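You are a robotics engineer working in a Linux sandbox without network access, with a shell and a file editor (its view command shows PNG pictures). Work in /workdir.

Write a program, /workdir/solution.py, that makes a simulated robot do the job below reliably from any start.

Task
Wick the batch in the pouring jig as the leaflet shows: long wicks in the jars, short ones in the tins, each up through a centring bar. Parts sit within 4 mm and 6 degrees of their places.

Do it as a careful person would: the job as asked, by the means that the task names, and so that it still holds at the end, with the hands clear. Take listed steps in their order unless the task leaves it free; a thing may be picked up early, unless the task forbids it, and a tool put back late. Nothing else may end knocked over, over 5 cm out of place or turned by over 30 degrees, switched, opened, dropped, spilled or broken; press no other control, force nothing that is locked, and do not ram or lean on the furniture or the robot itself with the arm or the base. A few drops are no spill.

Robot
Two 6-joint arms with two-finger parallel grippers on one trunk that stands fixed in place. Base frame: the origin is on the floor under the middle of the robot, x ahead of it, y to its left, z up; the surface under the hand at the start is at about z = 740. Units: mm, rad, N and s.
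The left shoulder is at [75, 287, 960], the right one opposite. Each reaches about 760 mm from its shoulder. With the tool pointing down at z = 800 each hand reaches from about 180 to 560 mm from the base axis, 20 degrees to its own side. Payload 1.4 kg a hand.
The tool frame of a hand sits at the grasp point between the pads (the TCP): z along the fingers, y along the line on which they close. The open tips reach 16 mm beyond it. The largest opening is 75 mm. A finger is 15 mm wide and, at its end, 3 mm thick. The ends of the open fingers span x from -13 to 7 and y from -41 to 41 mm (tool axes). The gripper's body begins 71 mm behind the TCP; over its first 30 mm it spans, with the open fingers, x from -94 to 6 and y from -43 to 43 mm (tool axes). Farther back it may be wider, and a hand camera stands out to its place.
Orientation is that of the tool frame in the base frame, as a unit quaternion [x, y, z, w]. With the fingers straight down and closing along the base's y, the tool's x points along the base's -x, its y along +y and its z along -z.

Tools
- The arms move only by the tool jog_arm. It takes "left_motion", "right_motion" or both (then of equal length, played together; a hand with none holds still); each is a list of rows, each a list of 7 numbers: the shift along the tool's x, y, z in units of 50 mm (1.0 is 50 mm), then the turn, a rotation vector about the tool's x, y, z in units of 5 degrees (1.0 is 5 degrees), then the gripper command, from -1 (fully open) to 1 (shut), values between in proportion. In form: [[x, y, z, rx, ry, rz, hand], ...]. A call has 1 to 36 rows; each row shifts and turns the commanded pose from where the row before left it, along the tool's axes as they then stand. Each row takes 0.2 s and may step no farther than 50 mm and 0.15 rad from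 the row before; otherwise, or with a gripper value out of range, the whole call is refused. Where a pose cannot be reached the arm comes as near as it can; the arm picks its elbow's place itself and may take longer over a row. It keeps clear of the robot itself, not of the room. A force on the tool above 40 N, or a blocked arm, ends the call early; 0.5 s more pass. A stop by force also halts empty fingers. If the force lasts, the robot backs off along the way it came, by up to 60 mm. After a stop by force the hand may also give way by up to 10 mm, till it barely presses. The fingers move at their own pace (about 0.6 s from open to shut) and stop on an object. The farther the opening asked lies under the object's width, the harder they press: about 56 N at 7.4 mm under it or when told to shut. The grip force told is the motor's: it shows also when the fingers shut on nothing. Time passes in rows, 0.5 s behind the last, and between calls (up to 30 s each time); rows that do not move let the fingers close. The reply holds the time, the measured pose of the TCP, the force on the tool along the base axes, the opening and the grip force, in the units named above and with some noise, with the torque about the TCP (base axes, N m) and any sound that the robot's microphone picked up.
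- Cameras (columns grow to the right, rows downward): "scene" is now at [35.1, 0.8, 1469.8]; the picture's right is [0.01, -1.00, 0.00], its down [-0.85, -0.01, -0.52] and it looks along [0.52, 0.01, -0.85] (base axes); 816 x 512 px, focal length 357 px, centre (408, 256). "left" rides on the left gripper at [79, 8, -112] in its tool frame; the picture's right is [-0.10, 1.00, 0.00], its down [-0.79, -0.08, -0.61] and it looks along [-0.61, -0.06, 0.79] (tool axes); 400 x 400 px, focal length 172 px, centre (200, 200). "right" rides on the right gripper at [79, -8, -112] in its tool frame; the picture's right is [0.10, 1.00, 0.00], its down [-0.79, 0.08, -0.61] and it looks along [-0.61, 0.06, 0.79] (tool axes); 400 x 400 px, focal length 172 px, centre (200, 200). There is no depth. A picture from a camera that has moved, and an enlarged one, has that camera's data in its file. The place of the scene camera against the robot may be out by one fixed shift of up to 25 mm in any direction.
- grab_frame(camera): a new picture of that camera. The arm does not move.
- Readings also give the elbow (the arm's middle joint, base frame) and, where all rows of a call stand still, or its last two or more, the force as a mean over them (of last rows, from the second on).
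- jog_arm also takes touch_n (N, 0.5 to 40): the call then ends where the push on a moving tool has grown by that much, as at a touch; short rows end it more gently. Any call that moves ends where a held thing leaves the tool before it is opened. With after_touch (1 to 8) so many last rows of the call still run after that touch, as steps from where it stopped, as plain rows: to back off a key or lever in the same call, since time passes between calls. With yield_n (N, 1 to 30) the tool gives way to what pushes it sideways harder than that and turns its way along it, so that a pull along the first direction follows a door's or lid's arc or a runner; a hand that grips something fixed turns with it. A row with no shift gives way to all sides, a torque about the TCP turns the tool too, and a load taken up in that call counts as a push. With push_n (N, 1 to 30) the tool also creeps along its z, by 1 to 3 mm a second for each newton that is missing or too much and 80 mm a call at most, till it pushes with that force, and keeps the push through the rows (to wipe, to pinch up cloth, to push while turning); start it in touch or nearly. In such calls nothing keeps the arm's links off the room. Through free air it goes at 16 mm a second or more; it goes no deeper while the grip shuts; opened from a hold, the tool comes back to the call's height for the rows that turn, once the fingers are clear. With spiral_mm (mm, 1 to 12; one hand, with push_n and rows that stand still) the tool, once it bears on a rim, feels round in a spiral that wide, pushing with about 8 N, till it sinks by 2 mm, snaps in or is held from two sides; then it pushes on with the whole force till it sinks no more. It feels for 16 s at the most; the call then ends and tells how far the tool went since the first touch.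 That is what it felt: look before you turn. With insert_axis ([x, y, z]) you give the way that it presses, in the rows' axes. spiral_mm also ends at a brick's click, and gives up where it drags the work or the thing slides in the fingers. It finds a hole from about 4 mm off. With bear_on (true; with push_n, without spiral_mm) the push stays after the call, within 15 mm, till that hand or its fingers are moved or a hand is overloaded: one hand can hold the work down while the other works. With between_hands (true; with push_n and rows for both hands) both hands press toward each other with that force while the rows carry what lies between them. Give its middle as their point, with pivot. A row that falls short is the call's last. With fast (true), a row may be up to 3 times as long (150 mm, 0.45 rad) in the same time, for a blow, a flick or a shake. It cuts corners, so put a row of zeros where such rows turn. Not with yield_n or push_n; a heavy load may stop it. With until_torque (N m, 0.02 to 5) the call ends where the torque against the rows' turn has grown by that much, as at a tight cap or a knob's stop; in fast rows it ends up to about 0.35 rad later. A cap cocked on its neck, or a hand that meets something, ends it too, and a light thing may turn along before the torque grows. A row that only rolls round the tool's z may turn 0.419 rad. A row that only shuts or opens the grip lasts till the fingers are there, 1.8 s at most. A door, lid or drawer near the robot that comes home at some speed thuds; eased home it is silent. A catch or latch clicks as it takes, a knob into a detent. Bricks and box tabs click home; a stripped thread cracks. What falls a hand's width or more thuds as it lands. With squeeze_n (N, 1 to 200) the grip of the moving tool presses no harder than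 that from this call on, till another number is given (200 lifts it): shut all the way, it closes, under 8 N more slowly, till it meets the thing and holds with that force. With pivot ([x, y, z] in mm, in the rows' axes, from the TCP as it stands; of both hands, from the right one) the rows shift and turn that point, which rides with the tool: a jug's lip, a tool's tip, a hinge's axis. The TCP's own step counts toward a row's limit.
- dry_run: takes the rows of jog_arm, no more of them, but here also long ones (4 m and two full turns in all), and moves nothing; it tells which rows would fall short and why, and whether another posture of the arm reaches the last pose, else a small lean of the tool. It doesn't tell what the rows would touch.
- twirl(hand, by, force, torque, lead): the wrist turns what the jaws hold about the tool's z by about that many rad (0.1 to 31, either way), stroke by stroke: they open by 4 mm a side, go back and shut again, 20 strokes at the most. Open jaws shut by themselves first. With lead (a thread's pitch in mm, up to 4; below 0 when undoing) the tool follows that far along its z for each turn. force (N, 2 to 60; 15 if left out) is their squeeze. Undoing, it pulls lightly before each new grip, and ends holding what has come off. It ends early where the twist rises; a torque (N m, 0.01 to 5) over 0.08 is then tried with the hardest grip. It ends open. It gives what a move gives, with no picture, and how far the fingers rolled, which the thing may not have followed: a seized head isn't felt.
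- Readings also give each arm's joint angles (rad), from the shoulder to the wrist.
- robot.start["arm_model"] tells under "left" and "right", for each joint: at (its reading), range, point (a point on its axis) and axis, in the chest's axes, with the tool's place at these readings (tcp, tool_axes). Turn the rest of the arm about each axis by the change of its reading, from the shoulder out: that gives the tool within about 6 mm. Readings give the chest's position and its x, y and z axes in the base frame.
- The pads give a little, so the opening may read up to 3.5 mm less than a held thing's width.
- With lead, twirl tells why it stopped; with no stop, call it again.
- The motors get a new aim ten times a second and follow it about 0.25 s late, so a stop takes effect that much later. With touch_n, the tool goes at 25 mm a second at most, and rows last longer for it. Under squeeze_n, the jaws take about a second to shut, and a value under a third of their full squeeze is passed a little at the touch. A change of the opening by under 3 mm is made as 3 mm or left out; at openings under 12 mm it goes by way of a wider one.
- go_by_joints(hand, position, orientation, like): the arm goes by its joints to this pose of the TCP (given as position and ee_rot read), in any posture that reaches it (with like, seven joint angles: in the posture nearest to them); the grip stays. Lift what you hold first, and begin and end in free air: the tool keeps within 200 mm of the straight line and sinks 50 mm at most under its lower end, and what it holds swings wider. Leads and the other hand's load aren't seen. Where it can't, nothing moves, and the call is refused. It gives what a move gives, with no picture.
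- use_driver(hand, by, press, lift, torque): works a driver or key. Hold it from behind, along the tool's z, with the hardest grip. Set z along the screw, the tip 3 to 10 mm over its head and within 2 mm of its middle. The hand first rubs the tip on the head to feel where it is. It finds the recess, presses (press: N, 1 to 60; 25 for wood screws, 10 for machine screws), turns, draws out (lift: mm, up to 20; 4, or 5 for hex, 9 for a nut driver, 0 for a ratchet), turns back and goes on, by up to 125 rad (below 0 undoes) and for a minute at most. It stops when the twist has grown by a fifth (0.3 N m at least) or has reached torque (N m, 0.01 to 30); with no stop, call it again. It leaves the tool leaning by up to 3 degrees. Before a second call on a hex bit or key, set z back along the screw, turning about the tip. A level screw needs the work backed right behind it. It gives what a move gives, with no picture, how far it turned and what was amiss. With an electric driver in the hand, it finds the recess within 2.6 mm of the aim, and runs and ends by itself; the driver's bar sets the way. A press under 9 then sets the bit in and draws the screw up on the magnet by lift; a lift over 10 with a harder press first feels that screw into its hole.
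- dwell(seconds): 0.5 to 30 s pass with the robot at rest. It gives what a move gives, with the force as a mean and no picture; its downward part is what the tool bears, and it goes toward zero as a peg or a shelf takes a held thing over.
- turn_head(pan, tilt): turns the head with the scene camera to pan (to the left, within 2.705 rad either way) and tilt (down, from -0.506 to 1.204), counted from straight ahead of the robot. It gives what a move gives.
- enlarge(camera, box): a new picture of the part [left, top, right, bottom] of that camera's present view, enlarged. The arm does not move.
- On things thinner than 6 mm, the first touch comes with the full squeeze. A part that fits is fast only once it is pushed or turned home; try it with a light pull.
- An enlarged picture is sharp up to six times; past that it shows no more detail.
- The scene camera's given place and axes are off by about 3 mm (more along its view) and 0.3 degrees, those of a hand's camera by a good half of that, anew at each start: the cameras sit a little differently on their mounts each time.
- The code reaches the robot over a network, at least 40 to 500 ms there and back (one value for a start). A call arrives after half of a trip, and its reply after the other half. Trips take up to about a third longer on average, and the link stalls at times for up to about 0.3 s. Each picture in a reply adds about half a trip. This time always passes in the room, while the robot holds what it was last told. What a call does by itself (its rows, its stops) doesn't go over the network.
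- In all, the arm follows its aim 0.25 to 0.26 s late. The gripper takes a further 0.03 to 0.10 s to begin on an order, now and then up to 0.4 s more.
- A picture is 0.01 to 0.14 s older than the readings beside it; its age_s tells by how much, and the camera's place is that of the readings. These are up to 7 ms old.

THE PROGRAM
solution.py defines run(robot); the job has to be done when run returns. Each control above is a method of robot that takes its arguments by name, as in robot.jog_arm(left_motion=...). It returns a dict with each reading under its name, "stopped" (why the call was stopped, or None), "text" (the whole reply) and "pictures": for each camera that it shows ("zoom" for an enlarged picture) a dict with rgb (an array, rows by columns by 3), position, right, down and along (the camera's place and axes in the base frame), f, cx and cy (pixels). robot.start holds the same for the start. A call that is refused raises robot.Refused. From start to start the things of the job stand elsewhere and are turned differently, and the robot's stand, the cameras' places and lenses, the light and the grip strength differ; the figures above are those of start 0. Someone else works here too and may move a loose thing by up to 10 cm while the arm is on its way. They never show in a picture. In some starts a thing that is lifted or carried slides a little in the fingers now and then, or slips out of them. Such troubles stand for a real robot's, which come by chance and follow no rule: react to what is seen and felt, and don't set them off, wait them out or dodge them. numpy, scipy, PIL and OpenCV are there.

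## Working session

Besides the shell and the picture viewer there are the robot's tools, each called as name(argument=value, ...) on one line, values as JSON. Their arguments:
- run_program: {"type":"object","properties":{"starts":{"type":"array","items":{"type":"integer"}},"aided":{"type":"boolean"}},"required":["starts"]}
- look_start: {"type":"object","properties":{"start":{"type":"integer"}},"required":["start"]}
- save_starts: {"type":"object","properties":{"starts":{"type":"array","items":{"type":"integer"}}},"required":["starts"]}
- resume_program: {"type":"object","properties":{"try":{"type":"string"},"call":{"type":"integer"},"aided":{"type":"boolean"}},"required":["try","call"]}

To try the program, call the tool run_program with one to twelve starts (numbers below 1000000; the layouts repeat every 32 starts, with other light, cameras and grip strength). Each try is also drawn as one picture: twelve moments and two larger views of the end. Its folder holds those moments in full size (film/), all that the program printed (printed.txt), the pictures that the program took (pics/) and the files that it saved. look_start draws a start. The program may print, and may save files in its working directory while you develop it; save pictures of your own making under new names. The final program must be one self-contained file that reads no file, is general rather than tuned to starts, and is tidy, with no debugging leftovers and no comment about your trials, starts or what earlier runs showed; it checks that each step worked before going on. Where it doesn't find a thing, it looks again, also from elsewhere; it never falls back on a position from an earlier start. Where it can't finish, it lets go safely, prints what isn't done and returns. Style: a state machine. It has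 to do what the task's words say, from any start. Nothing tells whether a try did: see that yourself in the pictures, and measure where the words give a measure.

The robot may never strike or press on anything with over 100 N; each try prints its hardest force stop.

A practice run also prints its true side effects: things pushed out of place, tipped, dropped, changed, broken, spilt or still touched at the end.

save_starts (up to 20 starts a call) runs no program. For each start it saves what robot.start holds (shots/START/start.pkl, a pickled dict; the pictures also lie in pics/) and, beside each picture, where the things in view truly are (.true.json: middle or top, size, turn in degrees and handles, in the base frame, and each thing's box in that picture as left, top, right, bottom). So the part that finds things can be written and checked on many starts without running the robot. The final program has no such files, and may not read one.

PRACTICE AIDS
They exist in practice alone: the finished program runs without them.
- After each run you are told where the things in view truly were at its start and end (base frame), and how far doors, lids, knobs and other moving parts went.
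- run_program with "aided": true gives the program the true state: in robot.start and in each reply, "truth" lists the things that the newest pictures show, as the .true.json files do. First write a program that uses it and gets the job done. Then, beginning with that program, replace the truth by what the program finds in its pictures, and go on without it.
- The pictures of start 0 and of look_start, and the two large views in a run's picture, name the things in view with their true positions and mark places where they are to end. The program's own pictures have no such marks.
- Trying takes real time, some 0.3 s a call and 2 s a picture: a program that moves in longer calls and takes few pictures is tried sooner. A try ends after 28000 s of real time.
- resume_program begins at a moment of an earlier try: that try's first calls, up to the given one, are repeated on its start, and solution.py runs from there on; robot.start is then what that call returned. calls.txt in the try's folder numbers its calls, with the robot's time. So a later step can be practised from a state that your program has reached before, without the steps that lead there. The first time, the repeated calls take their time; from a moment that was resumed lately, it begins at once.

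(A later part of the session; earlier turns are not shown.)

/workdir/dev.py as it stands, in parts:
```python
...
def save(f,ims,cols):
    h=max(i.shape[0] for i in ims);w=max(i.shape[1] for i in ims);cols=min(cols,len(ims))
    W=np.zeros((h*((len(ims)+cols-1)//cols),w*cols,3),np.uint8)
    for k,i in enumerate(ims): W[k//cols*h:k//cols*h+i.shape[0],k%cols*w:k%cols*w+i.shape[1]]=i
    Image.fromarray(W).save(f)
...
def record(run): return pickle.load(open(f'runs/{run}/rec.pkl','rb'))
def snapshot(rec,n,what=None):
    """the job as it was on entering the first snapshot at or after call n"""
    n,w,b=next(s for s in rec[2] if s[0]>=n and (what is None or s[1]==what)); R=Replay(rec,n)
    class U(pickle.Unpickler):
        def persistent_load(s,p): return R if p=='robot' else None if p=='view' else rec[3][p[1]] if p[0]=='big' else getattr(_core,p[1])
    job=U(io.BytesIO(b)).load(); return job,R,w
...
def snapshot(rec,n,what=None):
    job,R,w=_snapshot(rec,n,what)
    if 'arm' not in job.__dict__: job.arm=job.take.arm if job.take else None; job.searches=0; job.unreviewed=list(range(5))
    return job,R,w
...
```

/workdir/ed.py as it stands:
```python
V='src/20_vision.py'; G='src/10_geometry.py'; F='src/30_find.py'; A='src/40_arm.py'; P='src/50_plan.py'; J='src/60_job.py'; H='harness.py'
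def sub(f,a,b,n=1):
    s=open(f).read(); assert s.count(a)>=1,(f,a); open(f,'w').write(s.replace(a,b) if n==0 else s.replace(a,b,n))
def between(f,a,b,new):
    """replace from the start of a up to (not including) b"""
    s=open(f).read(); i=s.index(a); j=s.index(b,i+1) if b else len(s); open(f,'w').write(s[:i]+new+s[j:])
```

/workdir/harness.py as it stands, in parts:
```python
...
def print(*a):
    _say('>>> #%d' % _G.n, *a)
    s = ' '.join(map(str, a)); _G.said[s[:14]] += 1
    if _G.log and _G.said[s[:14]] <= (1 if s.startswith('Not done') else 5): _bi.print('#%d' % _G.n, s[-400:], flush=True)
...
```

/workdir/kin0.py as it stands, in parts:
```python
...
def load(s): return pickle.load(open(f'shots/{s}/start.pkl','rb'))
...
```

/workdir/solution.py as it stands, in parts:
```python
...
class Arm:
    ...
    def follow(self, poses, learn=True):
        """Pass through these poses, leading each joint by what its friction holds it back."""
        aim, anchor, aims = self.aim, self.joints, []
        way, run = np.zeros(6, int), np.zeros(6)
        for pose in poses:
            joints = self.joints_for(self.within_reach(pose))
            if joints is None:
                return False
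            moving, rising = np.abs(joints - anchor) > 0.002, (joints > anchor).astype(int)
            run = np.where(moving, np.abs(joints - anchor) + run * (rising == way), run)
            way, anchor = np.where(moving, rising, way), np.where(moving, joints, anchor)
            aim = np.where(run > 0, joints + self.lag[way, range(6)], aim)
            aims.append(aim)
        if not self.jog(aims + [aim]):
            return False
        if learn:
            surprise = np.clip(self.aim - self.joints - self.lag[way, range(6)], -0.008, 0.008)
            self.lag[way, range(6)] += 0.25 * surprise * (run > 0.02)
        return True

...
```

```bash
cd /workdir && export OMP_NUM_THREADS=1 OPENBLAS_NUM_THREADS=1; cat > t80.py <<'E'
from dev import *
import gc
out=[]
for run in sorted(glob.glob(sys.argv[1])):
    run=run.split('/')[1]
    if not os.path.exists(f'runs/{run}/rec.pkl'): continue
    rec=record(run); seen=set()
    for n,w,b in rec[2]:
        if n in seen or n>1000 or not w.startswith('watch'): continue
        seen.add(n)
        try: job,R,_=snapshot(rec,n,w)
        except Exception: continue
        a=job.arm; r=rec[1][n-1][2]
        if isinstance(r,str) or a.name+'_ft_torque' not in r: continue
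        out.append(np.r_[a.joints,a.aim-a.joints,a.side,np.linalg.norm(r[a.name+'_ft_torque']),int(run.split('start')[1]),n])
    del rec; gc.collect()
np.save('t80.npy',np.array(out))
E
python3 t80.py 'runs/02[1-6]*'; python3 - <<'E'
import numpy as np, cv2
np.set_printoptions(precision=3,suppress=True,linewidth=200)
D=np.load('/workdir/t80.npy'); print(len(D))
for lo in np.arange(1.0,1.55,0.05):
    m=(D[:,3]+D[:,9]>lo)&(D[:,3]+D[:,9]<=lo+.05); print(round(lo,2),m.sum(),np.percentile(D[m,9],[5,50,90,100]) if m.any() else '')
m=(D[:,3]+D[:,9]>1.36); E=D[m]; E=E[np.argsort(E[:,5])]
for e in E: print(e[1:6],'short %.3f'%e[9],'tq %.2f'%e[13],e[[12,14,15]].astype(int))
E
```

```text
7767
1.0 552 [-0.012 -0.003  0.008  0.024]
1.05 571 [-0.014 -0.002  0.008  0.025]
1.1 526 [-0.013 -0.001  0.008  0.019]
1.15 434 [-0.013 -0.001  0.01   0.029]
1.2 359 [-0.012  0.002  0.01   0.019]
1.25 261 [-0.01   0.003  0.011  0.033]
1.3 215 [-0.013  0.001  0.012  0.026]
1.35 180 [-0.013  0.003  0.013  0.056]
1.4 106 [-0.007  0.007  0.019  0.085]
1.45 63 [-0.005  0.007  0.02   0.09 ]
1.5 67 [-0.006  0.018  0.078  0.158]
[ 1.026  0.581  1.435  1.759 -1.972] short 0.001 tq 0.04 [ -1  12 476]
[ 0.977  0.491  1.531  1.761 -1.958] short 0.003 tq 0.06 [ -1  12 473]
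[ 0.971  0.651  1.515  1.614 -1.944] short 0.019 tq 0.08 [ -1  41 392]
[ 0.953  0.767  1.434  1.616 -1.943] short 0.011 tq 0.06 [ -1  41 403]
[ 1.03   0.517  1.53   1.607 -1.938] short 0.004 tq 0.09 [ -1  41 389]
[ 1.08   0.561  1.394  1.761 -1.933] short 0.007 tq 0.07 [  1 109 270]
[ 1.168  0.439  1.346  1.738 -1.929] short 0.082 tq 0.34 [ -1 106  79]
[ 1.136  0.446  1.335  1.738 -1.916] short 0.085 tq 0.39 [-1 74 79]
[ 1.055  0.601  1.38   1.799 -1.915] short 0.000 tq 0.06 [-1 85 70]
[ 0.898  0.726  1.37   1.754 -1.911] short 0.024 tq 0.04 [ -1 109 361]
[ 0.999  0.411  1.515  1.716 -1.909] short 0.019 tq 0.13 [ -1 126 434]
[ 0.983  0.463  1.513  1.726 -1.906] short 0.021 tq 0.08 [ -1  94 336]
[ 1.065  0.602  1.382  1.806 -1.906] short 0.018 tq 0.06 [-1 53 70]
[ 0.969  0.731  1.429  1.506 -1.906] short 0.009 tq 0.02 [  1 107 154]
[ 1.067  0.585  1.405  1.719 -1.9  ] short 0.006 tq 0.06 [ -1 126  45]
[ 1.216  0.602  1.369  1.201 -1.9  ] short 0.005 tq 0.05 [  1 113 421]
[ 0.893  0.889  1.397  1.611 -1.9  ] short 0.000 tq 0.04 [ -1  56 626]
[ 0.884  0.835  1.424  1.599 -1.899] short -0.000 tq 0.01 [ -1 110 422]
[ 1.042  0.636  1.37   1.71  -1.899] short 0.013 tq 0.06 [-1 94 45]
[ 1.008  0.629  1.423  1.545 -1.892] short 0.015 tq 0.10 [ -1 109 138]
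[ 0.995  0.653  1.409  1.546 -1.888] short 0.031 tq 0.05 [ -1 109 142]
[ 0.867  0.771  1.493  1.6   -1.887] short 0.020 tq 0.05 [ -1 110 419]
[ 1.004  0.749  1.388  1.518 -1.87 ] short -0.001 tq 0.04 [ -1 122  77]
[ 0.891  0.785  1.43   1.826 -1.866] short -0.018 tq 0.08 [ -1  73 565]
[ 1.01   0.736  1.396  1.515 -1.861] short -0.010 tq 0.06 [-1 58 77]
[ 1.052  0.613  1.382  1.763 -1.86 ] short 0.008 tq 0.01 [ 1 49 74]
[ 0.985  0.7    1.478  1.567 -1.857] short -0.008 tq 0.03 [  1  86 220]
[ 0.98   0.707  1.481  1.566 -1.855] short 0.005 tq 0.07 [  1 118 252]
[ 1.051  0.614  1.388  1.761 -1.855] short 0.016 tq 0.06 [  1 113  46]
[ 0.976  0.701  1.441  1.511 -1.851] short 0.002 tq 0.01 [-1 32 82]
[ 1.008  0.715  1.438  1.768 -1.849] short -0.002 tq 0.09 [  1 127 178]
[ 1.059  0.594  1.404  1.766 -1.849] short 0.012 tq 0.07 [  1 113  64]
[ 1.057  0.597  1.397  1.765 -1.847] short -0.003 tq 0.06 [ 1 81 69]
[ 0.934  0.768  1.386  1.501 -1.847] short 0.007 tq 0.06 [  1  73 169]
[ 0.937  0.762  1.388  1.501 -1.844] short 0.005 tq 0.06 [  1  41 163]
[ 0.745  1.051  1.388  1.552 -1.842] short -0.003 tq 0.04 [ -1 100 520]
[ 1.003  0.724  1.434  1.773 -1.842] short 0.006 tq 0.06 [  1  63 141]
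[ 0.973  0.708  1.436  1.517 -1.84 ] short 0.012 tq 0.05 [-1 96 80]
[ 1.052  0.62   1.385  1.772 -1.834] short 0.012 tq 0.06 [  1  35 327]
[ 0.812  0.763  1.533  1.546 -1.834] short 0.001 tq 0.03 [ -1 100 517]
[ 0.929  0.801  1.401  1.503 -1.826] short 0.007 tq 0.04 [  1 107 494]
[ 0.907  0.846  1.416  1.555 -1.819] short 0.011 tq 0.05 [  1  98 387]
[ 0.672  0.962  1.45   1.623 -1.811] short 0.014 tq 0.11 [ -1 127 449]
[ 0.894  0.922  1.392  1.1   -1.799] short 0.011 tq 0.04 [-1 86 92]
[ 0.979  0.738  1.433  1.55  -1.798] short -0.008 tq 0.04 [  1 121 196]
[ 0.956  0.802  1.405  1.792 -1.793] short 0.011 tq 0.06 [ -1 114 426]
[ 1.036  0.652  1.378  1.778 -1.785] short 0.004 tq 0.11 [  1 109 396]
[ 0.574  1.29   1.368  1.58  -1.781] short 0.003 tq 0.03 [  1  63 447]
[ 0.885  0.902  1.413  1.108 -1.777] short 0.014 tq 0.07 [ -1 118  98]
[ 0.882  0.878  1.368  1.527 -1.777] short 0.009 tq 0.04 [  1 100 457]
[ 0.985  0.694  1.435  1.604 -1.773] short -0.001 tq 0.02 [ -1  53 239]
[ 0.959  0.746  1.399  1.607 -1.768] short 0.001 tq 0.08 [ -1 117 280]
[ 0.893  0.852  1.369  1.574 -1.765] short 0.001 tq 0.03 [  1  74 287]
[ 0.889  0.781  1.417  1.766 -1.738] short -0.012 tq 0.05 [  1 121 387]
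[ 1.014  0.683  1.374  1.784 -1.738] short 0.005 tq 0.03 [  1 122 290]
[ 1.053  0.562  1.52   1.599 -1.736] short 0.014 tq 0.03 [ -1 116 355]
[ 1.006  0.697  1.364  1.787 -1.733] short -0.001 tq 0.08 [  1  58 256]
[ 0.946  0.771  1.407  1.503 -1.731] short 0.022 tq 0.06 [  1 107 139]
[ 0.863  0.759  1.34   1.578 -1.727] short 0.056 tq 0.29 [ -1 119 403]
[ 0.928  0.809  1.409  1.6   -1.725] short 0.009 tq 0.06 [  1 102 150]
[ 0.889  0.88   1.378  1.564 -1.725] short -0.006 tq 0.02 [  1  12 285]
[ 0.885  0.79   1.388  1.808 -1.724] short -0.002 tq 0.04 [ -1 117 572]
[ 0.882  0.803  1.381  1.819 -1.723] short -0.003 tq 0.07 [ -1  85 370]
[ 0.934  0.806  1.362  1.557 -1.718] short 0.006 tq 0.04 [  1  37 179]
[ 0.88   0.832  1.359  1.574 -1.715] short 0.037 tq 0.10 [ -1 119 406]
[ 0.904  0.729  1.442  1.815 -1.709] short 0.000 tq 0.05 [ -1  53 363]
[ 0.882  0.877  1.379  1.566 -1.706] short 0.001 tq 0.03 [  1 108 239]
[ 0.906  0.83   1.368  1.525 -1.705] short 0.003 tq 0.06 [ -1 123 110]
[ 1.015  0.661  1.427  1.555 -1.703] short 0.009 tq 0.08 [ -1 127  65]
[ 1.012  0.711  1.423  1.782 -1.701] short -0.003 tq 0.05 [  1  86 257]
[ 0.903  0.838  1.368  1.529 -1.699] short 0.003 tq 0.02 [ -1  91 118]
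[ 0.986  0.69   1.434  1.529 -1.681] short 0.013 tq 0.07 [-1 91 91]
[ 0.982  0.701  1.448  1.581 -1.677] short 0.005 tq 0.07 [  1 109 442]
[ 0.915  0.817  1.372  1.585 -1.673] short 0.006 tq 0.03 [  1  58 160]
[ 0.743  1.006  1.405  1.564 -1.671] short 0.016 tq 0.06 [ -1  35 301]
[ 0.744  1.039  1.361  1.573 -1.663] short 0.015 tq 0.05 [ -1  99 455]
[ 0.931  0.786  1.372  1.552 -1.644] short 0.002 tq 0.07 [  1 103 158]
[ 1.176  0.434  1.408  0.656 -1.631] short 0.100 tq 0.51 [  1 122 320]
[ 0.917  0.8    1.393  1.56  -1.63 ] short 0.011 tq 0.02 [  1  56 242]
[ 0.759  1.002  1.391  1.578 -1.624] short 0.004 tq 0.04 [ -1 101 408]
[ 0.792  0.962  1.412  1.571 -1.621] short -0.006 tq 0.05 [ -1 115 477]
[ 0.771  1.084  1.36   1.607 -1.621] short 0.007 tq 0.07 [  1 127 273]
[ 0.812  0.893  1.472  1.555 -1.619] short -0.000 tq 0.05 [ -1  83 374]
[ 0.802  0.951  1.415  1.56  -1.618] short -0.016 tq 0.01 [ -1  51 322]
[ 0.811  0.887  1.479  1.569 -1.614] short -0.002 tq 0.03 [ -1  51 319]
[ 0.79   0.977  1.393  1.56  -1.613] short -0.004 tq 0.05 [ -1  83 377]
[ 0.805  0.899  1.468  1.564 -1.613] short 0.016 tq 0.06 [ -1 115 474]
[ 0.997  0.692  1.526  1.541 -1.611] short 0.008 tq 0.05 [  1 123 142]
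[ 1.032  0.814  1.363  1.539 -1.599] short -0.001 tq 0.02 [  1 123 145]
[ 1.005  0.674  1.39   0.953 -1.592] short 0.012 tq 0.06 [  1 111 174]
[ 0.997  0.682  1.39   0.944 -1.587] short 0.008 tq 0.06 [  1 111 171]
[ 0.919  0.807  1.444  1.574 -1.566] short 0.009 tq 0.05 [  1  98 220]
[ 0.924  0.81   1.397  1.58  -1.528] short 0.007 tq 0.08 [  1 109 104]
[ 0.919  0.819  1.393  1.573 -1.524] short 0.007 tq 0.06 [  1 109 108]
[ 0.875  0.906  1.369  1.531 -1.517] short -0.000 tq 0.06 [  1 114 152]
[ 0.571  1.186  1.389  1.705 -1.482] short -0.012 tq 0.04 [  1 107 551]
[ 1.078  0.523  1.45   0.998 -1.459] short -0.008 tq 0.06 [ -1  98 808]
[ 0.815  0.945  1.394  1.597 -1.366] short -0.015 tq 0.05 [ -1 101 452]
[ 0.807  0.887  1.449  1.592 -1.354] short 0.011 tq 0.07 [ -1 101 449]
[ 1.126  0.432  1.406  1.592 -1.313] short 0.128 tq 0.64 [-1 63 78]
[ 0.796  0.873  1.429  1.587 -1.293] short 0.021 tq 0.09 [ -1  63 341]
[ 1.068  0.541  1.524  1.555 -1.257] short -0.008 tq 0.03 [ -1 121  49]
[ 0.738  1.01   1.36   1.574 -1.241] short 0.012 tq 0.05 [  1  56 455]
[ 1.134  0.429  1.403  1.152 -1.195] short -0.005 tq 0.09 [  1 112 694]
[ 0.806  0.918  1.396  1.538 -1.183] short -0.011 tq 0.02 [ -1  58 355]
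[ 0.834  0.9    1.384  1.532 -1.175] short -0.020 tq 0.06 [ -1  32 392]
[ 0.856  0.672  1.516  1.534 -1.172] short 0.018 tq 0.05 [ -1  58 352]
[ 0.85   0.816  1.456  1.524 -1.171] short -0.000 tq 0.03 [ -1  32 389]
[ 0.873  0.906  1.369  1.588 -1.107] short -0.002 tq 0.04 [ -1 101 431]
[ 0.922  0.827  1.477  1.58  -1.095] short -0.005 tq 0.06 [  1 127 311]
[ 0.805  0.92   1.388  1.566 -0.983] short -0.004 tq 0.06 [  1 120 650]
[ 0.813  0.757  1.523  1.581 -0.963] short 0.011 tq 0.03 [ -1 108 443]
[ 1.069  0.532  1.424  1.501 -0.96 ] short 0.022 tq 0.09 [  1 113 588]
[ 0.688  1.071  1.369  1.618 -0.77 ] short 0.007 tq 0.06 [ -1 117 534]
[ 0.988  0.697  1.462  1.571 -0.745] short 0.003 tq 0.03 [ -1 107 427]
[ 0.758  0.971  1.376  1.52  -0.742] short 0.007 tq 0.04 [ -1  86 309]
[ 0.998  0.666  1.463  1.578 -0.712] short 0.012 tq 0.07 [ -1 121 362]
[ 0.864  0.93   1.387  1.606 -0.688] short 0.004 tq 0.05 [ -1  56 668]
[ 0.915  0.826  1.397  1.555 -0.679] short 0.003 tq 0.02 [ -1 122 869]
[ 0.697  1.147  1.384  1.593 -0.668] short -0.004 tq 0.09 [ -1 114 407]
[ 0.706  1.076  1.459  1.587 -0.663] short 0.005 tq 0.05 [ -1 114 404]
[ 1.028  0.609  1.464  1.532 -0.655] short 0.004 tq 0.07 [ -1  58 619]
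[ 1.075  0.532  1.517  1.557 -0.646] short 0.006 tq 0.03 [ -1 122 853]
[ 0.662  1.123  1.394  1.632 -0.646] short 0.010 tq 0.02 [ -1  41 318]
[ 0.766  1.076  1.355  1.548 -0.641] short 0.006 tq 0.07 [  1 125 296]
[ 0.942  0.767  1.385  1.595 -0.627] short 0.005 tq 0.07 [ -1 127 475]
[ 0.79   1.064  1.367  1.576 -0.598] short 0.003 tq 0.05 [  1 127 544]
[ 0.924  0.804  1.394  1.571 -0.586] short 0.011 tq 0.05 [  1 110 316]
[ 0.82   1.25   1.515  1.829 -0.532] short -0.001 tq 0.06 [  1 113 960]
[ 0.76   1.37   1.455  1.843 -0.53 ] short 0.013 tq 0.06 [  1  49 712]
[ 0.942  0.772  1.386  1.581 -0.5  ] short 0.014 tq 0.09 [ -1 111 856]
[ 0.962  0.728  1.41   1.583 -0.498] short -0.012 tq 0.06 [ -1 111 411]
[ 0.939  0.775  1.403  1.576 -0.496] short 0.012 tq 0.08 [  1 121 272]
[ 0.913  0.85   1.448  1.62  -0.492] short 0.010 tq 0.04 [  1 120 301]
[ 0.924  0.886  1.369  1.059 -0.486] short -0.005 tq 0.07 [ -1 118 378]
[ 0.963  0.733  1.448  1.532 -0.481] short -0.004 tq 0.06 [  1 114 283]
[ 0.921  0.851  1.398  1.061 -0.48 ] short -0.006 tq 0.05 [ -1 118 375]
[ 0.845  0.938  1.373  1.592 -0.434] short 0.008 tq 0.07 [  1 102 260]
[ 0.852  0.999  1.434  1.129 -0.418] short 0.002 tq 0.09 [ -1 115 416]
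[ 0.952  0.749  1.398  1.56  -0.417] short 0.001 tq 0.06 [  1 101 264]
[ 0.853  1.025  1.409  1.126 -0.407] short -0.010 tq 0.05 [ -1 115 419]
[ 0.684  0.979  1.502  1.618 -0.397] short 0.014 tq 0.05 [ -1  73 533]
[ 0.914  0.842  1.484  1.581 -0.335] short 0.008 tq 0.06 [ -1 114 357]
[ 0.838  0.776  1.522  1.545 -0.326] short 0.012 tq 0.05 [ -1 125 416]
[ 0.806  0.946  1.39   1.559 -0.313] short -0.004 tq 0.05 [ -1 125 419]
[ 0.687  1.104  1.389  1.567 -0.193] short 0.007 tq 0.06 [ -1 115 381]
[ 0.974  0.71   1.415  1.58  -0.191] short 0.010 tq 0.09 [ -1 111 446]
[ 0.701  1.086  1.402  1.559 -0.186] short 0.003 tq 0.07 [ -1  51 356]
[ 0.689  1.104  1.37   1.614 -0.161] short 0.016 tq 0.06 [ -1 105 568]
[ 0.847  0.948  1.423  1.546 -0.132] short 0.012 tq 0.02 [  1 123 220]
[ 0.844  1.042  1.485  1.499 -0.002] short 0.002 tq 0.04 [  1 107 743]
[0.846 1.084 1.426 1.501 0.003] short -0.003 tq 0.06 [  1 107 723]
[0.919 0.871 1.365 1.134 0.025] short 0.003 tq 0.05 [ -1 118 397]
[0.852 1.021 1.484 1.485 0.067] short 0.009 tq 0.07 [  1 107 720]
[0.96  0.547 1.479 1.121 0.083] short 0.055 tq 0.23 [ -1 111 437]
[0.673 1.086 1.386 1.569 0.091] short 0.004 tq 0.03 [ -1 112 409]
[0.879 0.901 1.386 1.59  0.102] short 0.004 tq 0.08 [  1 119 541]
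[0.829 0.979 1.397 1.541 0.105] short 0.013 tq 0.05 [  1  91 227]
[0.674 1.327 1.388 1.59  0.146] short 0.004 tq 0.06 [ -1  41 562]
[0.888 0.865 1.372 1.581 0.147] short 0.005 tq 0.06 [ -1 108 463]
[0.914 0.893 1.53  1.48  0.188] short -0.004 tq 0.02 [ -1  97 725]
[0.944 1.033 1.364 1.482 0.192] short -0.002 tq 0.04 [ -1  97 706]
[0.91  0.973 1.449 1.48  0.197] short -0.001 tq 0.04 [ -1  97 686]
[0.679 1.245 1.453 1.59  0.225] short 0.004 tq 0.09 [ -1  41 546]
[0.986 0.685 1.438 1.611 0.248] short 0.001 tq 0.06 [ -1 117 430]
[0.949 0.826 1.53  1.466 0.249] short 0.004 tq 0.05 [ -1  97 683]
[0.683 1.105 1.379 1.574 0.293] short -0.000 tq 0.02 [ -1  83 337]
[0.844 0.972 1.392 1.609 0.299] short 0.002 tq 0.08 [  1 115 797]
[0.822 1.009 1.362 1.611 0.305] short -0.000 tq 0.06 [  1  83 597]
[0.841 0.993 1.373 1.62  0.312] short -0.002 tq 0.06 [  1  51 569]
[1.003 0.649 1.454 1.552 0.315] short -0.007 tq 0.06 [ -1  98 547]
[0.736 1.194 1.372 1.484 0.344] short 0.003 tq 0.07 [  1 116 730]
[1.128 0.424 1.477 1.593 0.35 ] short 0.057 tq 0.30 [  1 104 377]
[1.097 0.479 1.472 1.597 0.352] short 0.062 tq 0.23 [  1 104 317]
[0.889 0.88  1.374 1.56  0.353] short -0.014 tq 0.07 [  1 108 547]
[1.116 0.453 1.471 1.597 0.353] short 0.063 tq 0.25 [  1 104 347]
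[1.106 0.464 1.464 1.599 0.354] short 0.070 tq 0.31 [  1 104 257]
[0.916 0.835 1.458 1.613 0.355] short 0.008 tq 0.07 [  1 115 772]
[0.729 1.214 1.356 1.489 0.355] short 0.007 tq 0.04 [  1  52 559]
[0.899 0.865 1.441 1.607 0.36 ] short 0.001 tq 0.07 [  1  83 581]
[1.098 0.472 1.476 1.595 0.363] short 0.058 tq 0.26 [  1 104 287]
[0.881 0.901 1.415 1.618 0.367] short 0.014 tq 0.03 [  1  51 548]
[0.733 1.225 1.375 1.477 0.376] short 0.010 tq 0.06 [ -1  98 804]
[0.933 0.778 1.38  1.567 0.378] short 0.008 tq 0.03 [  1  97 275]
[0.957 0.736 1.403 1.555 0.38 ] short 0.016 tq 0.05 [  1  99 312]
[1.043 0.582 1.489 1.616 0.39 ] short -0.009 tq 0.05 [-1 85 40]
[0.706 1.061 1.342 1.576 0.39 ] short 0.023 tq 0.07 [  1 121 501]
[1.048 0.57  1.486 1.621 0.395] short 0.008 tq 0.10 [ -1 117  40]
[1.023 0.611 1.471 1.621 0.402] short 0.015 tq 0.05 [-1 53 40]
[0.806 0.758 1.505 1.545 0.405] short 0.029 tq 0.11 [ -1  91 334]
[1.082 0.515 1.515 1.534 0.406] short 0.019 tq 0.05 [-1 97 48]
[0.726 1.237 1.382 1.468 0.408] short 0.006 tq 0.03 [ -1  58 600]
[0.731 1.214 1.397 1.475 0.409] short 0.001 tq 0.07 [ -1 122 792]
[0.78  1.105 1.393 1.48  0.416] short 0.005 tq 0.06 [  1 116 712]
[0.772 1.13  1.388 1.473 0.418] short 0.020 tq 0.06 [  1  52 532]
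[0.879 0.907 1.383 1.604 0.425] short -0.002 tq 0.07 [ -1 120 898]
[0.827 1.003 1.393 1.581 0.44 ] short 0.010 tq 0.07 [  1 127 690]
[0.784 1.123 1.414 1.47  0.44 ] short 0.006 tq 0.04 [ -1  98 787]
[0.772 1.081 1.482 1.457 0.466] short 0.009 tq 0.05 [ -1  58 582]
[0.837 1.144 1.366 1.515 0.466] short 0.012 tq 0.06 [ -1  52 473]
[0.843 1.124 1.398 1.517 0.467] short 0.008 tq 0.06 [ -1 116 650]
[0.958 0.741 1.409 1.581 0.471] short -0.004 tq 0.04 [ -1 111 458]
[0.777 1.075 1.484 1.466 0.476] short 0.002 tq 0.06 [ -1 122 772]
[0.828 0.988 1.351 1.602 0.479] short 0.011 tq 0.03 [ -1 116 477]
[0.957 0.772 1.437 1.62  0.48 ] short 0.003 tq 0.07 [ -1  56 646]
[0.961 0.748 1.456 1.611 0.483] short 0.007 tq 0.05 [ -1 120 881]
[0.911 0.84  1.482 1.564 0.49 ] short -0.002 tq 0.09 [  1  63 563]
[0.888 0.882 1.407 1.553 0.499] short 0.010 tq 0.04 [ -1 115 634]
[0.821 1.062 1.415 1.426 0.499] short 0.009 tq 0.02 [  1  92 522]
[0.877 0.91  1.367 1.576 0.502] short 0.009 tq 0.02 [ -1  83 450]
[0.881 0.903 1.395 1.6   0.503] short -0.003 tq 0.08 [ -1 120 521]
[0.892 0.884 1.397 1.578 0.503] short 0.022 tq 0.03 [ -1  51 429]
[0.91  0.84  1.481 1.581 0.503] short -0.007 tq 0.06 [  1 127 665]
[0.965 0.724 1.398 1.688 0.516] short -0.005 tq 0.07 [  1 115 676]
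[0.901 0.919 1.516 1.501 0.516] short 0.018 tq 0.06 [ -1  52 455]
[0.886 0.94  1.515 1.506 0.517] short 0.019 tq 0.04 [ -1 116 630]
[0.908 0.838 1.364 1.567 0.518] short 0.013 tq 0.05 [ -1  12 628]
[0.9   0.861 1.4   1.592 0.518] short 0.011 tq 0.09 [  1 119 336]
[0.969 0.717 1.407 1.693 0.523] short -0.016 tq 0.05 [  1  83 491]
[0.928 0.794 1.393 1.564 0.525] short 0.005 tq 0.03 [ -1 108 641]
[0.968 0.732 1.393 1.702 0.532] short -0.015 tq 0.10 [  1  51 466]
[0.909 0.885 1.479 1.426 0.562] short 0.002 tq 0.06 [  1  92 502]
[0.949 0.769 1.446 1.576 0.571] short 0.011 tq 0.08 [  1 102 542]
[1.1   0.733 1.421 1.443 0.573] short 0.007 tq 0.08 [ -1  92 455]
[1.048 0.663 1.394 1.58  0.575] short 0.017 tq 0.03 [  1 121 591]
[0.888 0.874 1.367 1.545 0.576] short 0.006 tq 0.02 [ -1 126 619]
[1.098 0.645 1.453 1.449 0.577] short 0.057 tq 0.22 [ -1  92 478]
[1.094 0.495 1.48  1.555 0.579] short 0.029 tq 0.23 [  1  99 655]
[1.091 0.501 1.521 1.515 0.586] short 0.013 tq 0.03 [  1 107 633]
[0.927 0.927 1.415 1.456 0.592] short 0.004 tq 0.06 [ -1  74 504]
[1.147 0.632 1.508 1.417 0.597] short 0.006 tq 0.07 [  1 112 537]
[1.041 0.693 1.394 1.541 0.597] short 0.021 tq 0.05 [  1 114 556]
[0.856 0.951 1.391 1.532 0.599] short 0.002 tq 0.04 [  1  93 481]
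[0.908 0.893 1.454 1.45  0.599] short 0.006 tq 0.09 [ -1  74 526]
[0.84  0.977 1.37  1.546 0.604] short 0.013 tq 0.07 [  1 125 601]
[0.846 0.964 1.383 1.546 0.605] short 0.005 tq 0.02 [  1 125 992]
[1.094 0.633 1.504 1.422 0.605] short 0.030 tq 0.13 [  1 112 563]
[0.842 0.967 1.38  1.548 0.606] short -0.004 tq 0.03 [  1 125 899]
[0.842 0.977 1.378 1.548 0.606] short 0.004 tq 0.04 [  1  61 408]
[0.829 0.995 1.366 1.546 0.608] short 0.014 tq 0.03 [  1 125 800]
[1.087 0.543 1.443 1.454 0.613] short 0.091 tq 0.51 [ -1  92 452]
[0.825 0.997 1.354 1.546 0.614] short 0.010 tq 0.03 [  1 125 701]
[0.913 0.825 1.358 1.573 0.616] short 0.004 tq 0.03 [ -1 111 417]
[1.087 0.516 1.511 1.625 0.621] short 0.021 tq 0.14 [ -1 117 660]
[1.059 0.564 1.484 1.618 0.621] short 0.018 tq 0.04 [ -1  53 438]
[1.113 0.532 1.415 1.688 0.628] short 0.001 tq 0.07 [ -1 120 734]
[0.828 1.04  1.387 1.433 0.63 ] short 0.009 tq 0.06 [  1 113 794]
[0.825 1.037 1.387 1.449 0.63 ] short 0.006 tq 0.04 [  1 113 863]
[1.117 0.527 1.415 1.689 0.63 ] short 0.023 tq 0.06 [ -1  56 531]
[0.841 1.031 1.396 1.429 0.635] short 0.001 tq 0.03 [  1  49 616]
[0.829 1.042 1.384 1.442 0.635] short 0.008 tq 0.06 [  1  81 583]
[1.143 0.457 1.481 1.412 0.637] short 0.053 tq 0.18 [  1 112 534]
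[1.051 0.625 1.413 1.447 0.642] short 0.121 tq 0.52 [ -1  74 501]
[0.868 0.928 1.413 1.56  0.642] short 0.018 tq 0.04 [  1  91 446]
[0.941 0.768 1.411 1.585 0.645] short 0.013 tq 0.04 [  1 109 572]
[0.886 0.868 1.373 1.532 0.665] short 0.020 tq 0.08 [  1 100 670]
[0.919 0.815 1.352 1.527 0.666] short 0.009 tq 0.09 [  1  73 644]
[0.988 0.687 1.47  1.595 0.666] short 0.006 tq 0.07 [ -1 101 428]
[0.882 0.896 1.373 1.546 0.668] short -0.001 tq 0.03 [ -1  93 710]
[0.653 1.063 1.524 1.438 0.673] short 0.005 tq 0.05 [  1  35 344]
[0.936 0.845 1.469 1.429 0.678] short 0.017 tq 0.02 [  1 113 842]
[0.667 1.223 1.375 1.435 0.679] short -0.004 tq 0.03 [  1  35 347]
[1.087 0.487 1.451 1.571 0.679] short 0.062 tq 0.34 [  1  37 422]
[0.936 0.842 1.47  1.424 0.68 ] short 0.009 tq 0.09 [  1 113 773]
[1.04  0.581 1.46  1.566 0.681] short 0.021 tq 0.05 [  1 101 569]
[0.937 0.838 1.474 1.419 0.681] short 0.020 tq 0.06 [  1  49 596]
[0.932 0.841 1.475 1.433 0.685] short 0.010 tq 0.04 [  1  81 564]
[0.924 0.855 1.468 1.431 0.687] short 0.011 tq 0.09 [  1  81 539]
[0.977 0.72  1.451 1.578 0.689] short 0.015 tq 0.06 [ -1 107 442]
[0.586 1.664 1.358 1.183 0.704] short 0.003 tq 0.06 [  1 119 200]
[1.073 0.528 1.512 1.592 0.727] short 0.022 tq 0.04 [  1 110 563]
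[1.079 0.518 1.452 1.682 0.784] short -0.017 tq 0.07 [ -1 112 610]
[1.075 0.527 1.391 1.559 0.839] short 0.090 tq 0.48 [ -1  74 453]
[0.654 1.117 1.349 1.604 0.878] short 0.018 tq 0.08 [ -1  85 300]
[0.692 1.085 1.378 1.532 0.888] short -0.000 tq 0.07 [  1 114 511]
[0.584 1.187 1.463 1.391 0.893] short -0.001 tq 0.08 [  1  99 494]
[0.047 2.037 1.408 0.89  0.906] short 0.006 tq 0.11 [  1 105 640]
[0.743 1.018 1.37  1.529 1.005] short 0.003 tq 0.03 [ -1 126 353]
[0.755 0.966 1.409 1.527 1.008] short 0.006 tq 0.04 [ -1 126 397]
[0.9   0.856 1.389 1.581 1.013] short -0.013 tq 0.03 [ -1 107 430]
[0.866 0.905 1.37  1.527 1.033] short 0.019 tq 0.05 [  1 107 293]
[-0.025  2.134  1.411  0.856  1.052] short 0.003 tq 0.02 [ -1 125 488]
[0.908 0.843 1.387 1.571 1.058] short -0.002 tq 0.04 [ -1 121 365]
[1.096 0.694 1.472 1.026 1.111] short 0.048 tq 0.22 [  1 111 213]
[0.037 2.07  1.394 0.845 1.145] short 0.009 tq 0.08 [ -1 115 544]
[0.987 0.683 1.459 1.637 1.162] short 0.004 tq 0.06 [ -1 115 496]
[0.746 0.857 1.527 1.562 1.209] short -0.010 tq 0.03 [ -1  12 438]
[0.719 1.048 1.405 1.6   1.241] short -0.001 tq 0.10 [  1 119 513]
[0.818 0.918 1.39  1.548 1.255] short -0.003 tq 0.05 [ -1 122 580]
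[0.846 0.76  1.525 1.56  1.258] short 0.009 tq 0.05 [ -1 122 577]
[0.956 0.748 1.429 1.552 1.268] short 0.000 tq 0.05 [-1 58 62]
[0.944 0.802 1.4   1.559 1.275] short 0.007 tq 0.06 [ -1 122  62]
[0.478 1.334 1.427 1.354 1.283] short -0.004 tq 0.04 [  1 125 560]
[0.964 0.736 1.428 1.578 1.292] short 0.007 tq 0.04 [  1 121 177]
[0.885 0.896 1.439 1.536 1.306] short -0.006 tq 0.04 [  1 127 315]
[0.6   1.138 1.406 1.361 1.394] short -0.007 tq 0.08 [  1  37 346]
[1.09  0.516 1.443 1.653 1.465] short 0.045 tq 0.20 [  1 113 438]
[0.8   0.735 1.523 1.571 1.48 ] short 0.011 tq 0.07 [ -1  98 527]
[0.883 0.885 1.361 1.58  1.502] short 0.008 tq 0.02 [ -1 108  44]
[0.878 0.888 1.366 1.574 1.508] short 0.004 tq 0.05 [-1 12 44]
[0.846 0.952 1.43  1.58  1.515] short -0.005 tq 0.05 [  1 127 347]
[0.778 0.94  1.433 1.585 1.539] short 0.016 tq 0.03 [ -1 107 404]
[0.818 0.735 1.526 1.545 1.539] short 0.008 tq 0.04 [ -1  97 414]
[0.768 1.004 1.373 1.611 1.541] short -0.000 tq 0.06 [ -1 107 473]
[0.776 0.937 1.437 1.613 1.545] short 0.005 tq 0.07 [ -1 107 470]
[0.968 0.721 1.416 1.585 1.55 ] short -0.005 tq 0.02 [  1 122 182]
[0.791 0.917 1.441 1.578 1.569] short 0.012 tq 0.06 [ -1 121 336]
[0.785 0.982 1.374 1.578 1.573] short -0.012 tq 0.05 [ -1 121 339]
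[0.777 0.994 1.379 1.585 1.576] short -0.017 tq 0.05 [ -1  37 274]
[0.78  0.935 1.437 1.583 1.58 ] short 0.011 tq 0.07 [ -1  37 271]
[1.082 0.547 1.46  1.464 1.616] short 0.014 tq 0.07 [  1 122 348]
[0.993 0.686 1.522 1.539 1.616] short -0.003 tq 0.07 [  1  91 150]
[1.036 0.808 1.366 1.541 1.63 ] short -0.004 tq 0.03 [  1  91 153]
[0.9   0.811 1.43  1.517 1.633] short 0.015 tq 0.05 [  1  94 257]
[0.899 0.841 1.408 1.543 1.634] short 0.009 tq 0.07 [  1 126 314]
[0.892 0.882 1.398 1.539 1.638] short -0.003 tq 0.04 [  1  98 117]
[0.871 0.888 1.372 1.562 1.644] short -0.003 tq 0.05 [  1  12 299]
[0.927 0.799 1.36  1.538 1.644] short 0.015 tq 0.09 [  1 105 155]
[1.091 0.495 1.491 1.578 1.648] short 0.043 tq 0.20 [  1  74 534]
[0.915 0.812 1.397 1.562 1.65 ] short -0.006 tq 0.06 [-1 12 58]
[0.924 0.813 1.404 1.583 1.651] short 0.001 tq 0.05 [  1 102 182]
[0.88  0.88  1.435 1.576 1.656] short 0.005 tq 0.07 [  1  32 278]
[0.98  0.759 1.407 1.374 1.662] short 0.016 tq 0.08 [  1 118 291]
[0.623 1.173 1.384 1.607 1.663] short 0.002 tq 0.05 [ -1 116 454]
[0.613 1.19  1.377 1.607 1.667] short 0.009 tq 0.07 [ -1  52 306]
[0.934 0.773 1.375 1.527 1.693] short 0.004 tq 0.04 [  1 105 189]
[0.918 0.85  1.356 1.398 1.697] short 0.007 tq 0.03 [  1 119 360]
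[0.936 0.771 1.374 1.543 1.697] short 0.002 tq 0.06 [  1  73 201]
[0.925 0.782 1.372 1.532 1.701] short 0.004 tq 0.04 [  1  41 195]
[0.993 0.67  1.438 1.604 1.715] short -0.003 tq 0.08 [ -1  85 254]
[0.958 0.803 1.396 1.403 1.716] short 0.005 tq 0.07 [  1 115 571]
[0.76  1.092 1.36  1.607 1.717] short 0.004 tq 0.08 [  1  83 232]
[1.091 0.481 1.533 1.545 1.732] short 0.001 tq 0.06 [ -1 122  95]
[1.108 0.448 1.405 1.555 1.733] short 0.129 tq 0.63 [ 1 49 89]
[1.106 0.455 1.525 1.553 1.736] short 0.009 tq 0.04 [-1 58 99]
[1.05  0.625 1.446 1.351 1.761] short -0.001 tq 0.04 [ -1 125  62]
[1.082 0.567 1.472 1.396 1.767] short -0.004 tq 0.05 [  1 119 344]
[0.934 0.793 1.388 1.567 1.768] short 0.011 tq 0.09 [  1  56 167]
[1.11  0.458 1.531 1.581 1.773] short 0.003 tq 0.06 [ -1 121  75]
[0.922 0.81  1.376 1.578 1.775] short 0.004 tq 0.05 [  1 120 172]
[0.959 0.637 1.481 1.578 1.777] short 0.012 tq 0.07 [ -1  92 381]
[0.972 0.509 1.478 1.358 1.777] short 0.056 tq 0.20 [ -1 111 874]
[0.915 0.745 1.42  1.571 1.778] short -0.002 tq 0.10 [ -1  92 384]
[0.949 0.761 1.461 1.623 1.786] short -0.000 tq 0.05 [ -1  41 124]
[1.075 0.531 1.464 1.354 1.79 ] short 0.018 tq 0.08 [ -1 111 877]
[0.913 0.816 1.409 1.574 1.79 ] short -0.009 tq 0.05 [ -1 112 107]
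[0.874 0.891 1.39  1.506 1.794] short -0.005 tq 0.08 [  1  98 404]
[0.861 0.831 1.397 1.557 1.795] short -0.007 tq 0.05 [ -1 103 364]
[0.948 0.766 1.454 1.609 1.797] short 0.006 tq 0.02 [ -1  73 136]
[0.936 0.784 1.446 1.607 1.798] short 0.007 tq 0.05 [ -1 105 127]
[1.032 0.6   1.431 1.557 1.799] short 0.019 tq 0.15 [ -1 103 600]
[1.027 0.632 1.521 1.611 1.805] short 0.011 tq 0.03 [ -1  52 154]
[0.88  0.717 1.473 1.569 1.806] short 0.029 tq 0.14 [ -1 103 361]
[1.013 0.639 1.539 1.539 1.807] short -0.006 tq 0.02 [  1 125 185]
[1.008 0.645 1.487 1.59  1.809] short 0.001 tq 0.04 [  1 102 214]
[1.124 0.457 1.528 1.58  1.811] short 0.006 tq 0.06 [  1 110  48]
[0.983 0.688 1.508 1.541 1.812] short -0.002 tq 0.05 [  1  61 139]
[0.948 0.757 1.386 1.562 1.812] short -0.008 tq 0.07 [  1 113 238]
[0.948 0.744 1.4   1.52  1.812] short -0.016 tq 0.07 [  1  73 432]
[1.003 0.683 1.514 1.543 1.815] short 0.006 tq 0.06 [  1  93 142]
[0.967 0.731 1.475 1.613 1.817] short 0.007 tq 0.07 [ -1 105  93]
[0.959 0.74  1.472 1.613 1.817] short 0.008 tq 0.03 [ -1  73 106]
[0.968 0.738 1.466 1.616 1.818] short -0.002 tq 0.04 [-1 41 89]
[0.971 0.716 1.483 1.597 1.821] short -0.001 tq 0.03 [ -1 116 120]
[0.952 0.751 1.399 1.56  1.827] short 0.001 tq 0.02 [  1 101 228]
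[1.039 0.637 1.375 1.365 1.827] short -0.000 tq 0.09 [  1  99 477]
[0.991 0.686 1.492 1.599 1.83 ] short 0.016 tq 0.05 [ -1  52 126]
[0.958 0.803 1.379 1.347 1.839] short -0.007 tq 0.04 [ -1 100 234]
[1.113 0.448 1.376 1.55  1.842] short 0.158 tq 0.69 [  1 103  96]
[0.984 0.717 1.418 1.557 1.842] short -0.000 tq 0.04 [  1  37 194]
[0.919 0.791 1.368 1.571 1.85 ] short 0.004 tq 0.07 [ -1 124 114]
[0.923 0.794 1.369 1.567 1.851] short 0.008 tq 0.08 [ -1  92 115]
[1.043 0.597 1.527 1.592 1.852] short 0.007 tq 0.05 [  1 119 130]
[1.051 0.585 1.539 1.597 1.854] short -0.008 tq 0.05 [  1 119 126]
[1.058 0.563 1.537 1.543 1.856] short -0.003 tq 0.05 [ -1 100  48]
[1.055 0.633 1.477 1.349 1.861] short -0.003 tq 0.08 [  1 123 177]
[1.07  0.493 1.378 1.356 1.865] short 0.086 tq 0.38 [ -1  74 377]
[0.938 0.78  1.399 1.564 1.869] short 0.007 tq 0.06 [  1  35 250]
[1.072 0.44  1.363 1.374 1.872] short 0.140 tq 0.63 [ -1  74 374]
[0.911 0.824 1.37  1.56  1.873] short 0.015 tq 0.07 [  1  99 269]
[0.989 0.656 1.365 1.358 1.892] short -0.005 tq 0.05 [  1  49 471]
[0.974 0.638 1.394 1.363 1.896] short 0.013 tq 0.07 [  1 113 648]
[0.998 0.59  1.429 1.368 1.901] short 0.031 tq 0.06 [  1 113 722]
[0.998 0.577 1.415 1.356 1.902] short 0.057 tq 0.17 [  1  49 468]
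[1.014 0.622 1.406 1.37  1.951] short -0.023 tq 0.05 [ -1 108 484]
[0.896 0.772 1.365 1.346 1.951] short 0.009 tq 0.04 [ -1 118 448]
[1.024 0.535 1.476 1.374 1.959] short -0.005 tq 0.03 [ -1 108 481]
[1.124 0.482 1.408 1.367 1.971] short 0.000 tq 0.09 [  1  99 770]
```

```bash
cd /workdir && export OMP_NUM_THREADS=1 OPENBLAS_NUM_THREADS=1; python3 - <<'E'
from ed import *
sub(A,"        aim, anchor, aims = self.aim, self.joints, []\n        way, run = np.zeros(6, int), np.zeros(6)\n",
"        aim = np.clip(self.aim, *(self.joints + self.lag + [[-0.02], [0.02]]))\n        anchor, aims, way, run = self.joints, [], np.zeros(6, int), np.zeros(6)\n")
E
cat build.sh; awk 'length>120' src/*.py; ./build.sh harness.py; cat t41.py; python3 t41.py 026_start126 2>&1 | tail -5; cp -r src src_v26; ./build.sh clean; wc solution.py; python3 -m pyflakes solution.py 2>&1 | head; python3 -c "import solution"
```

```text
#!/bin/bash
# build.sh            -> core.py (module for offline use)
# build.sh clean      -> also solution.py = core.py
# build.sh FILE...    -> also solution.py = core.py + FILEs
cd /workdir; cat src/[0-9]*.py > core.py
if [ "$1" = clean ]; then cp core.py solution.py; elif [ -n "$1" ]; then cat core.py "$@" > solution.py; fi
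# smoke test: replay a record through solution.py till the calls part ways
from dev import *
import solution as S
S._say=lambda *a: print(' '.join(map(str,a))[-600:])
S.run(Replay(record(sys.argv[1])))
    nm,k,r=s.log[s.n]; assert nm==name,(s.n,nm,name); s.n+=1
                              ^^^^^^^^
AssertionError: (212, 'jog_arm', 'grab_frame')

>>> #213 END t=300 real 47 cpu 46
  2073  12776 102971 solution.py
python3.13: No module named pyflakes
```

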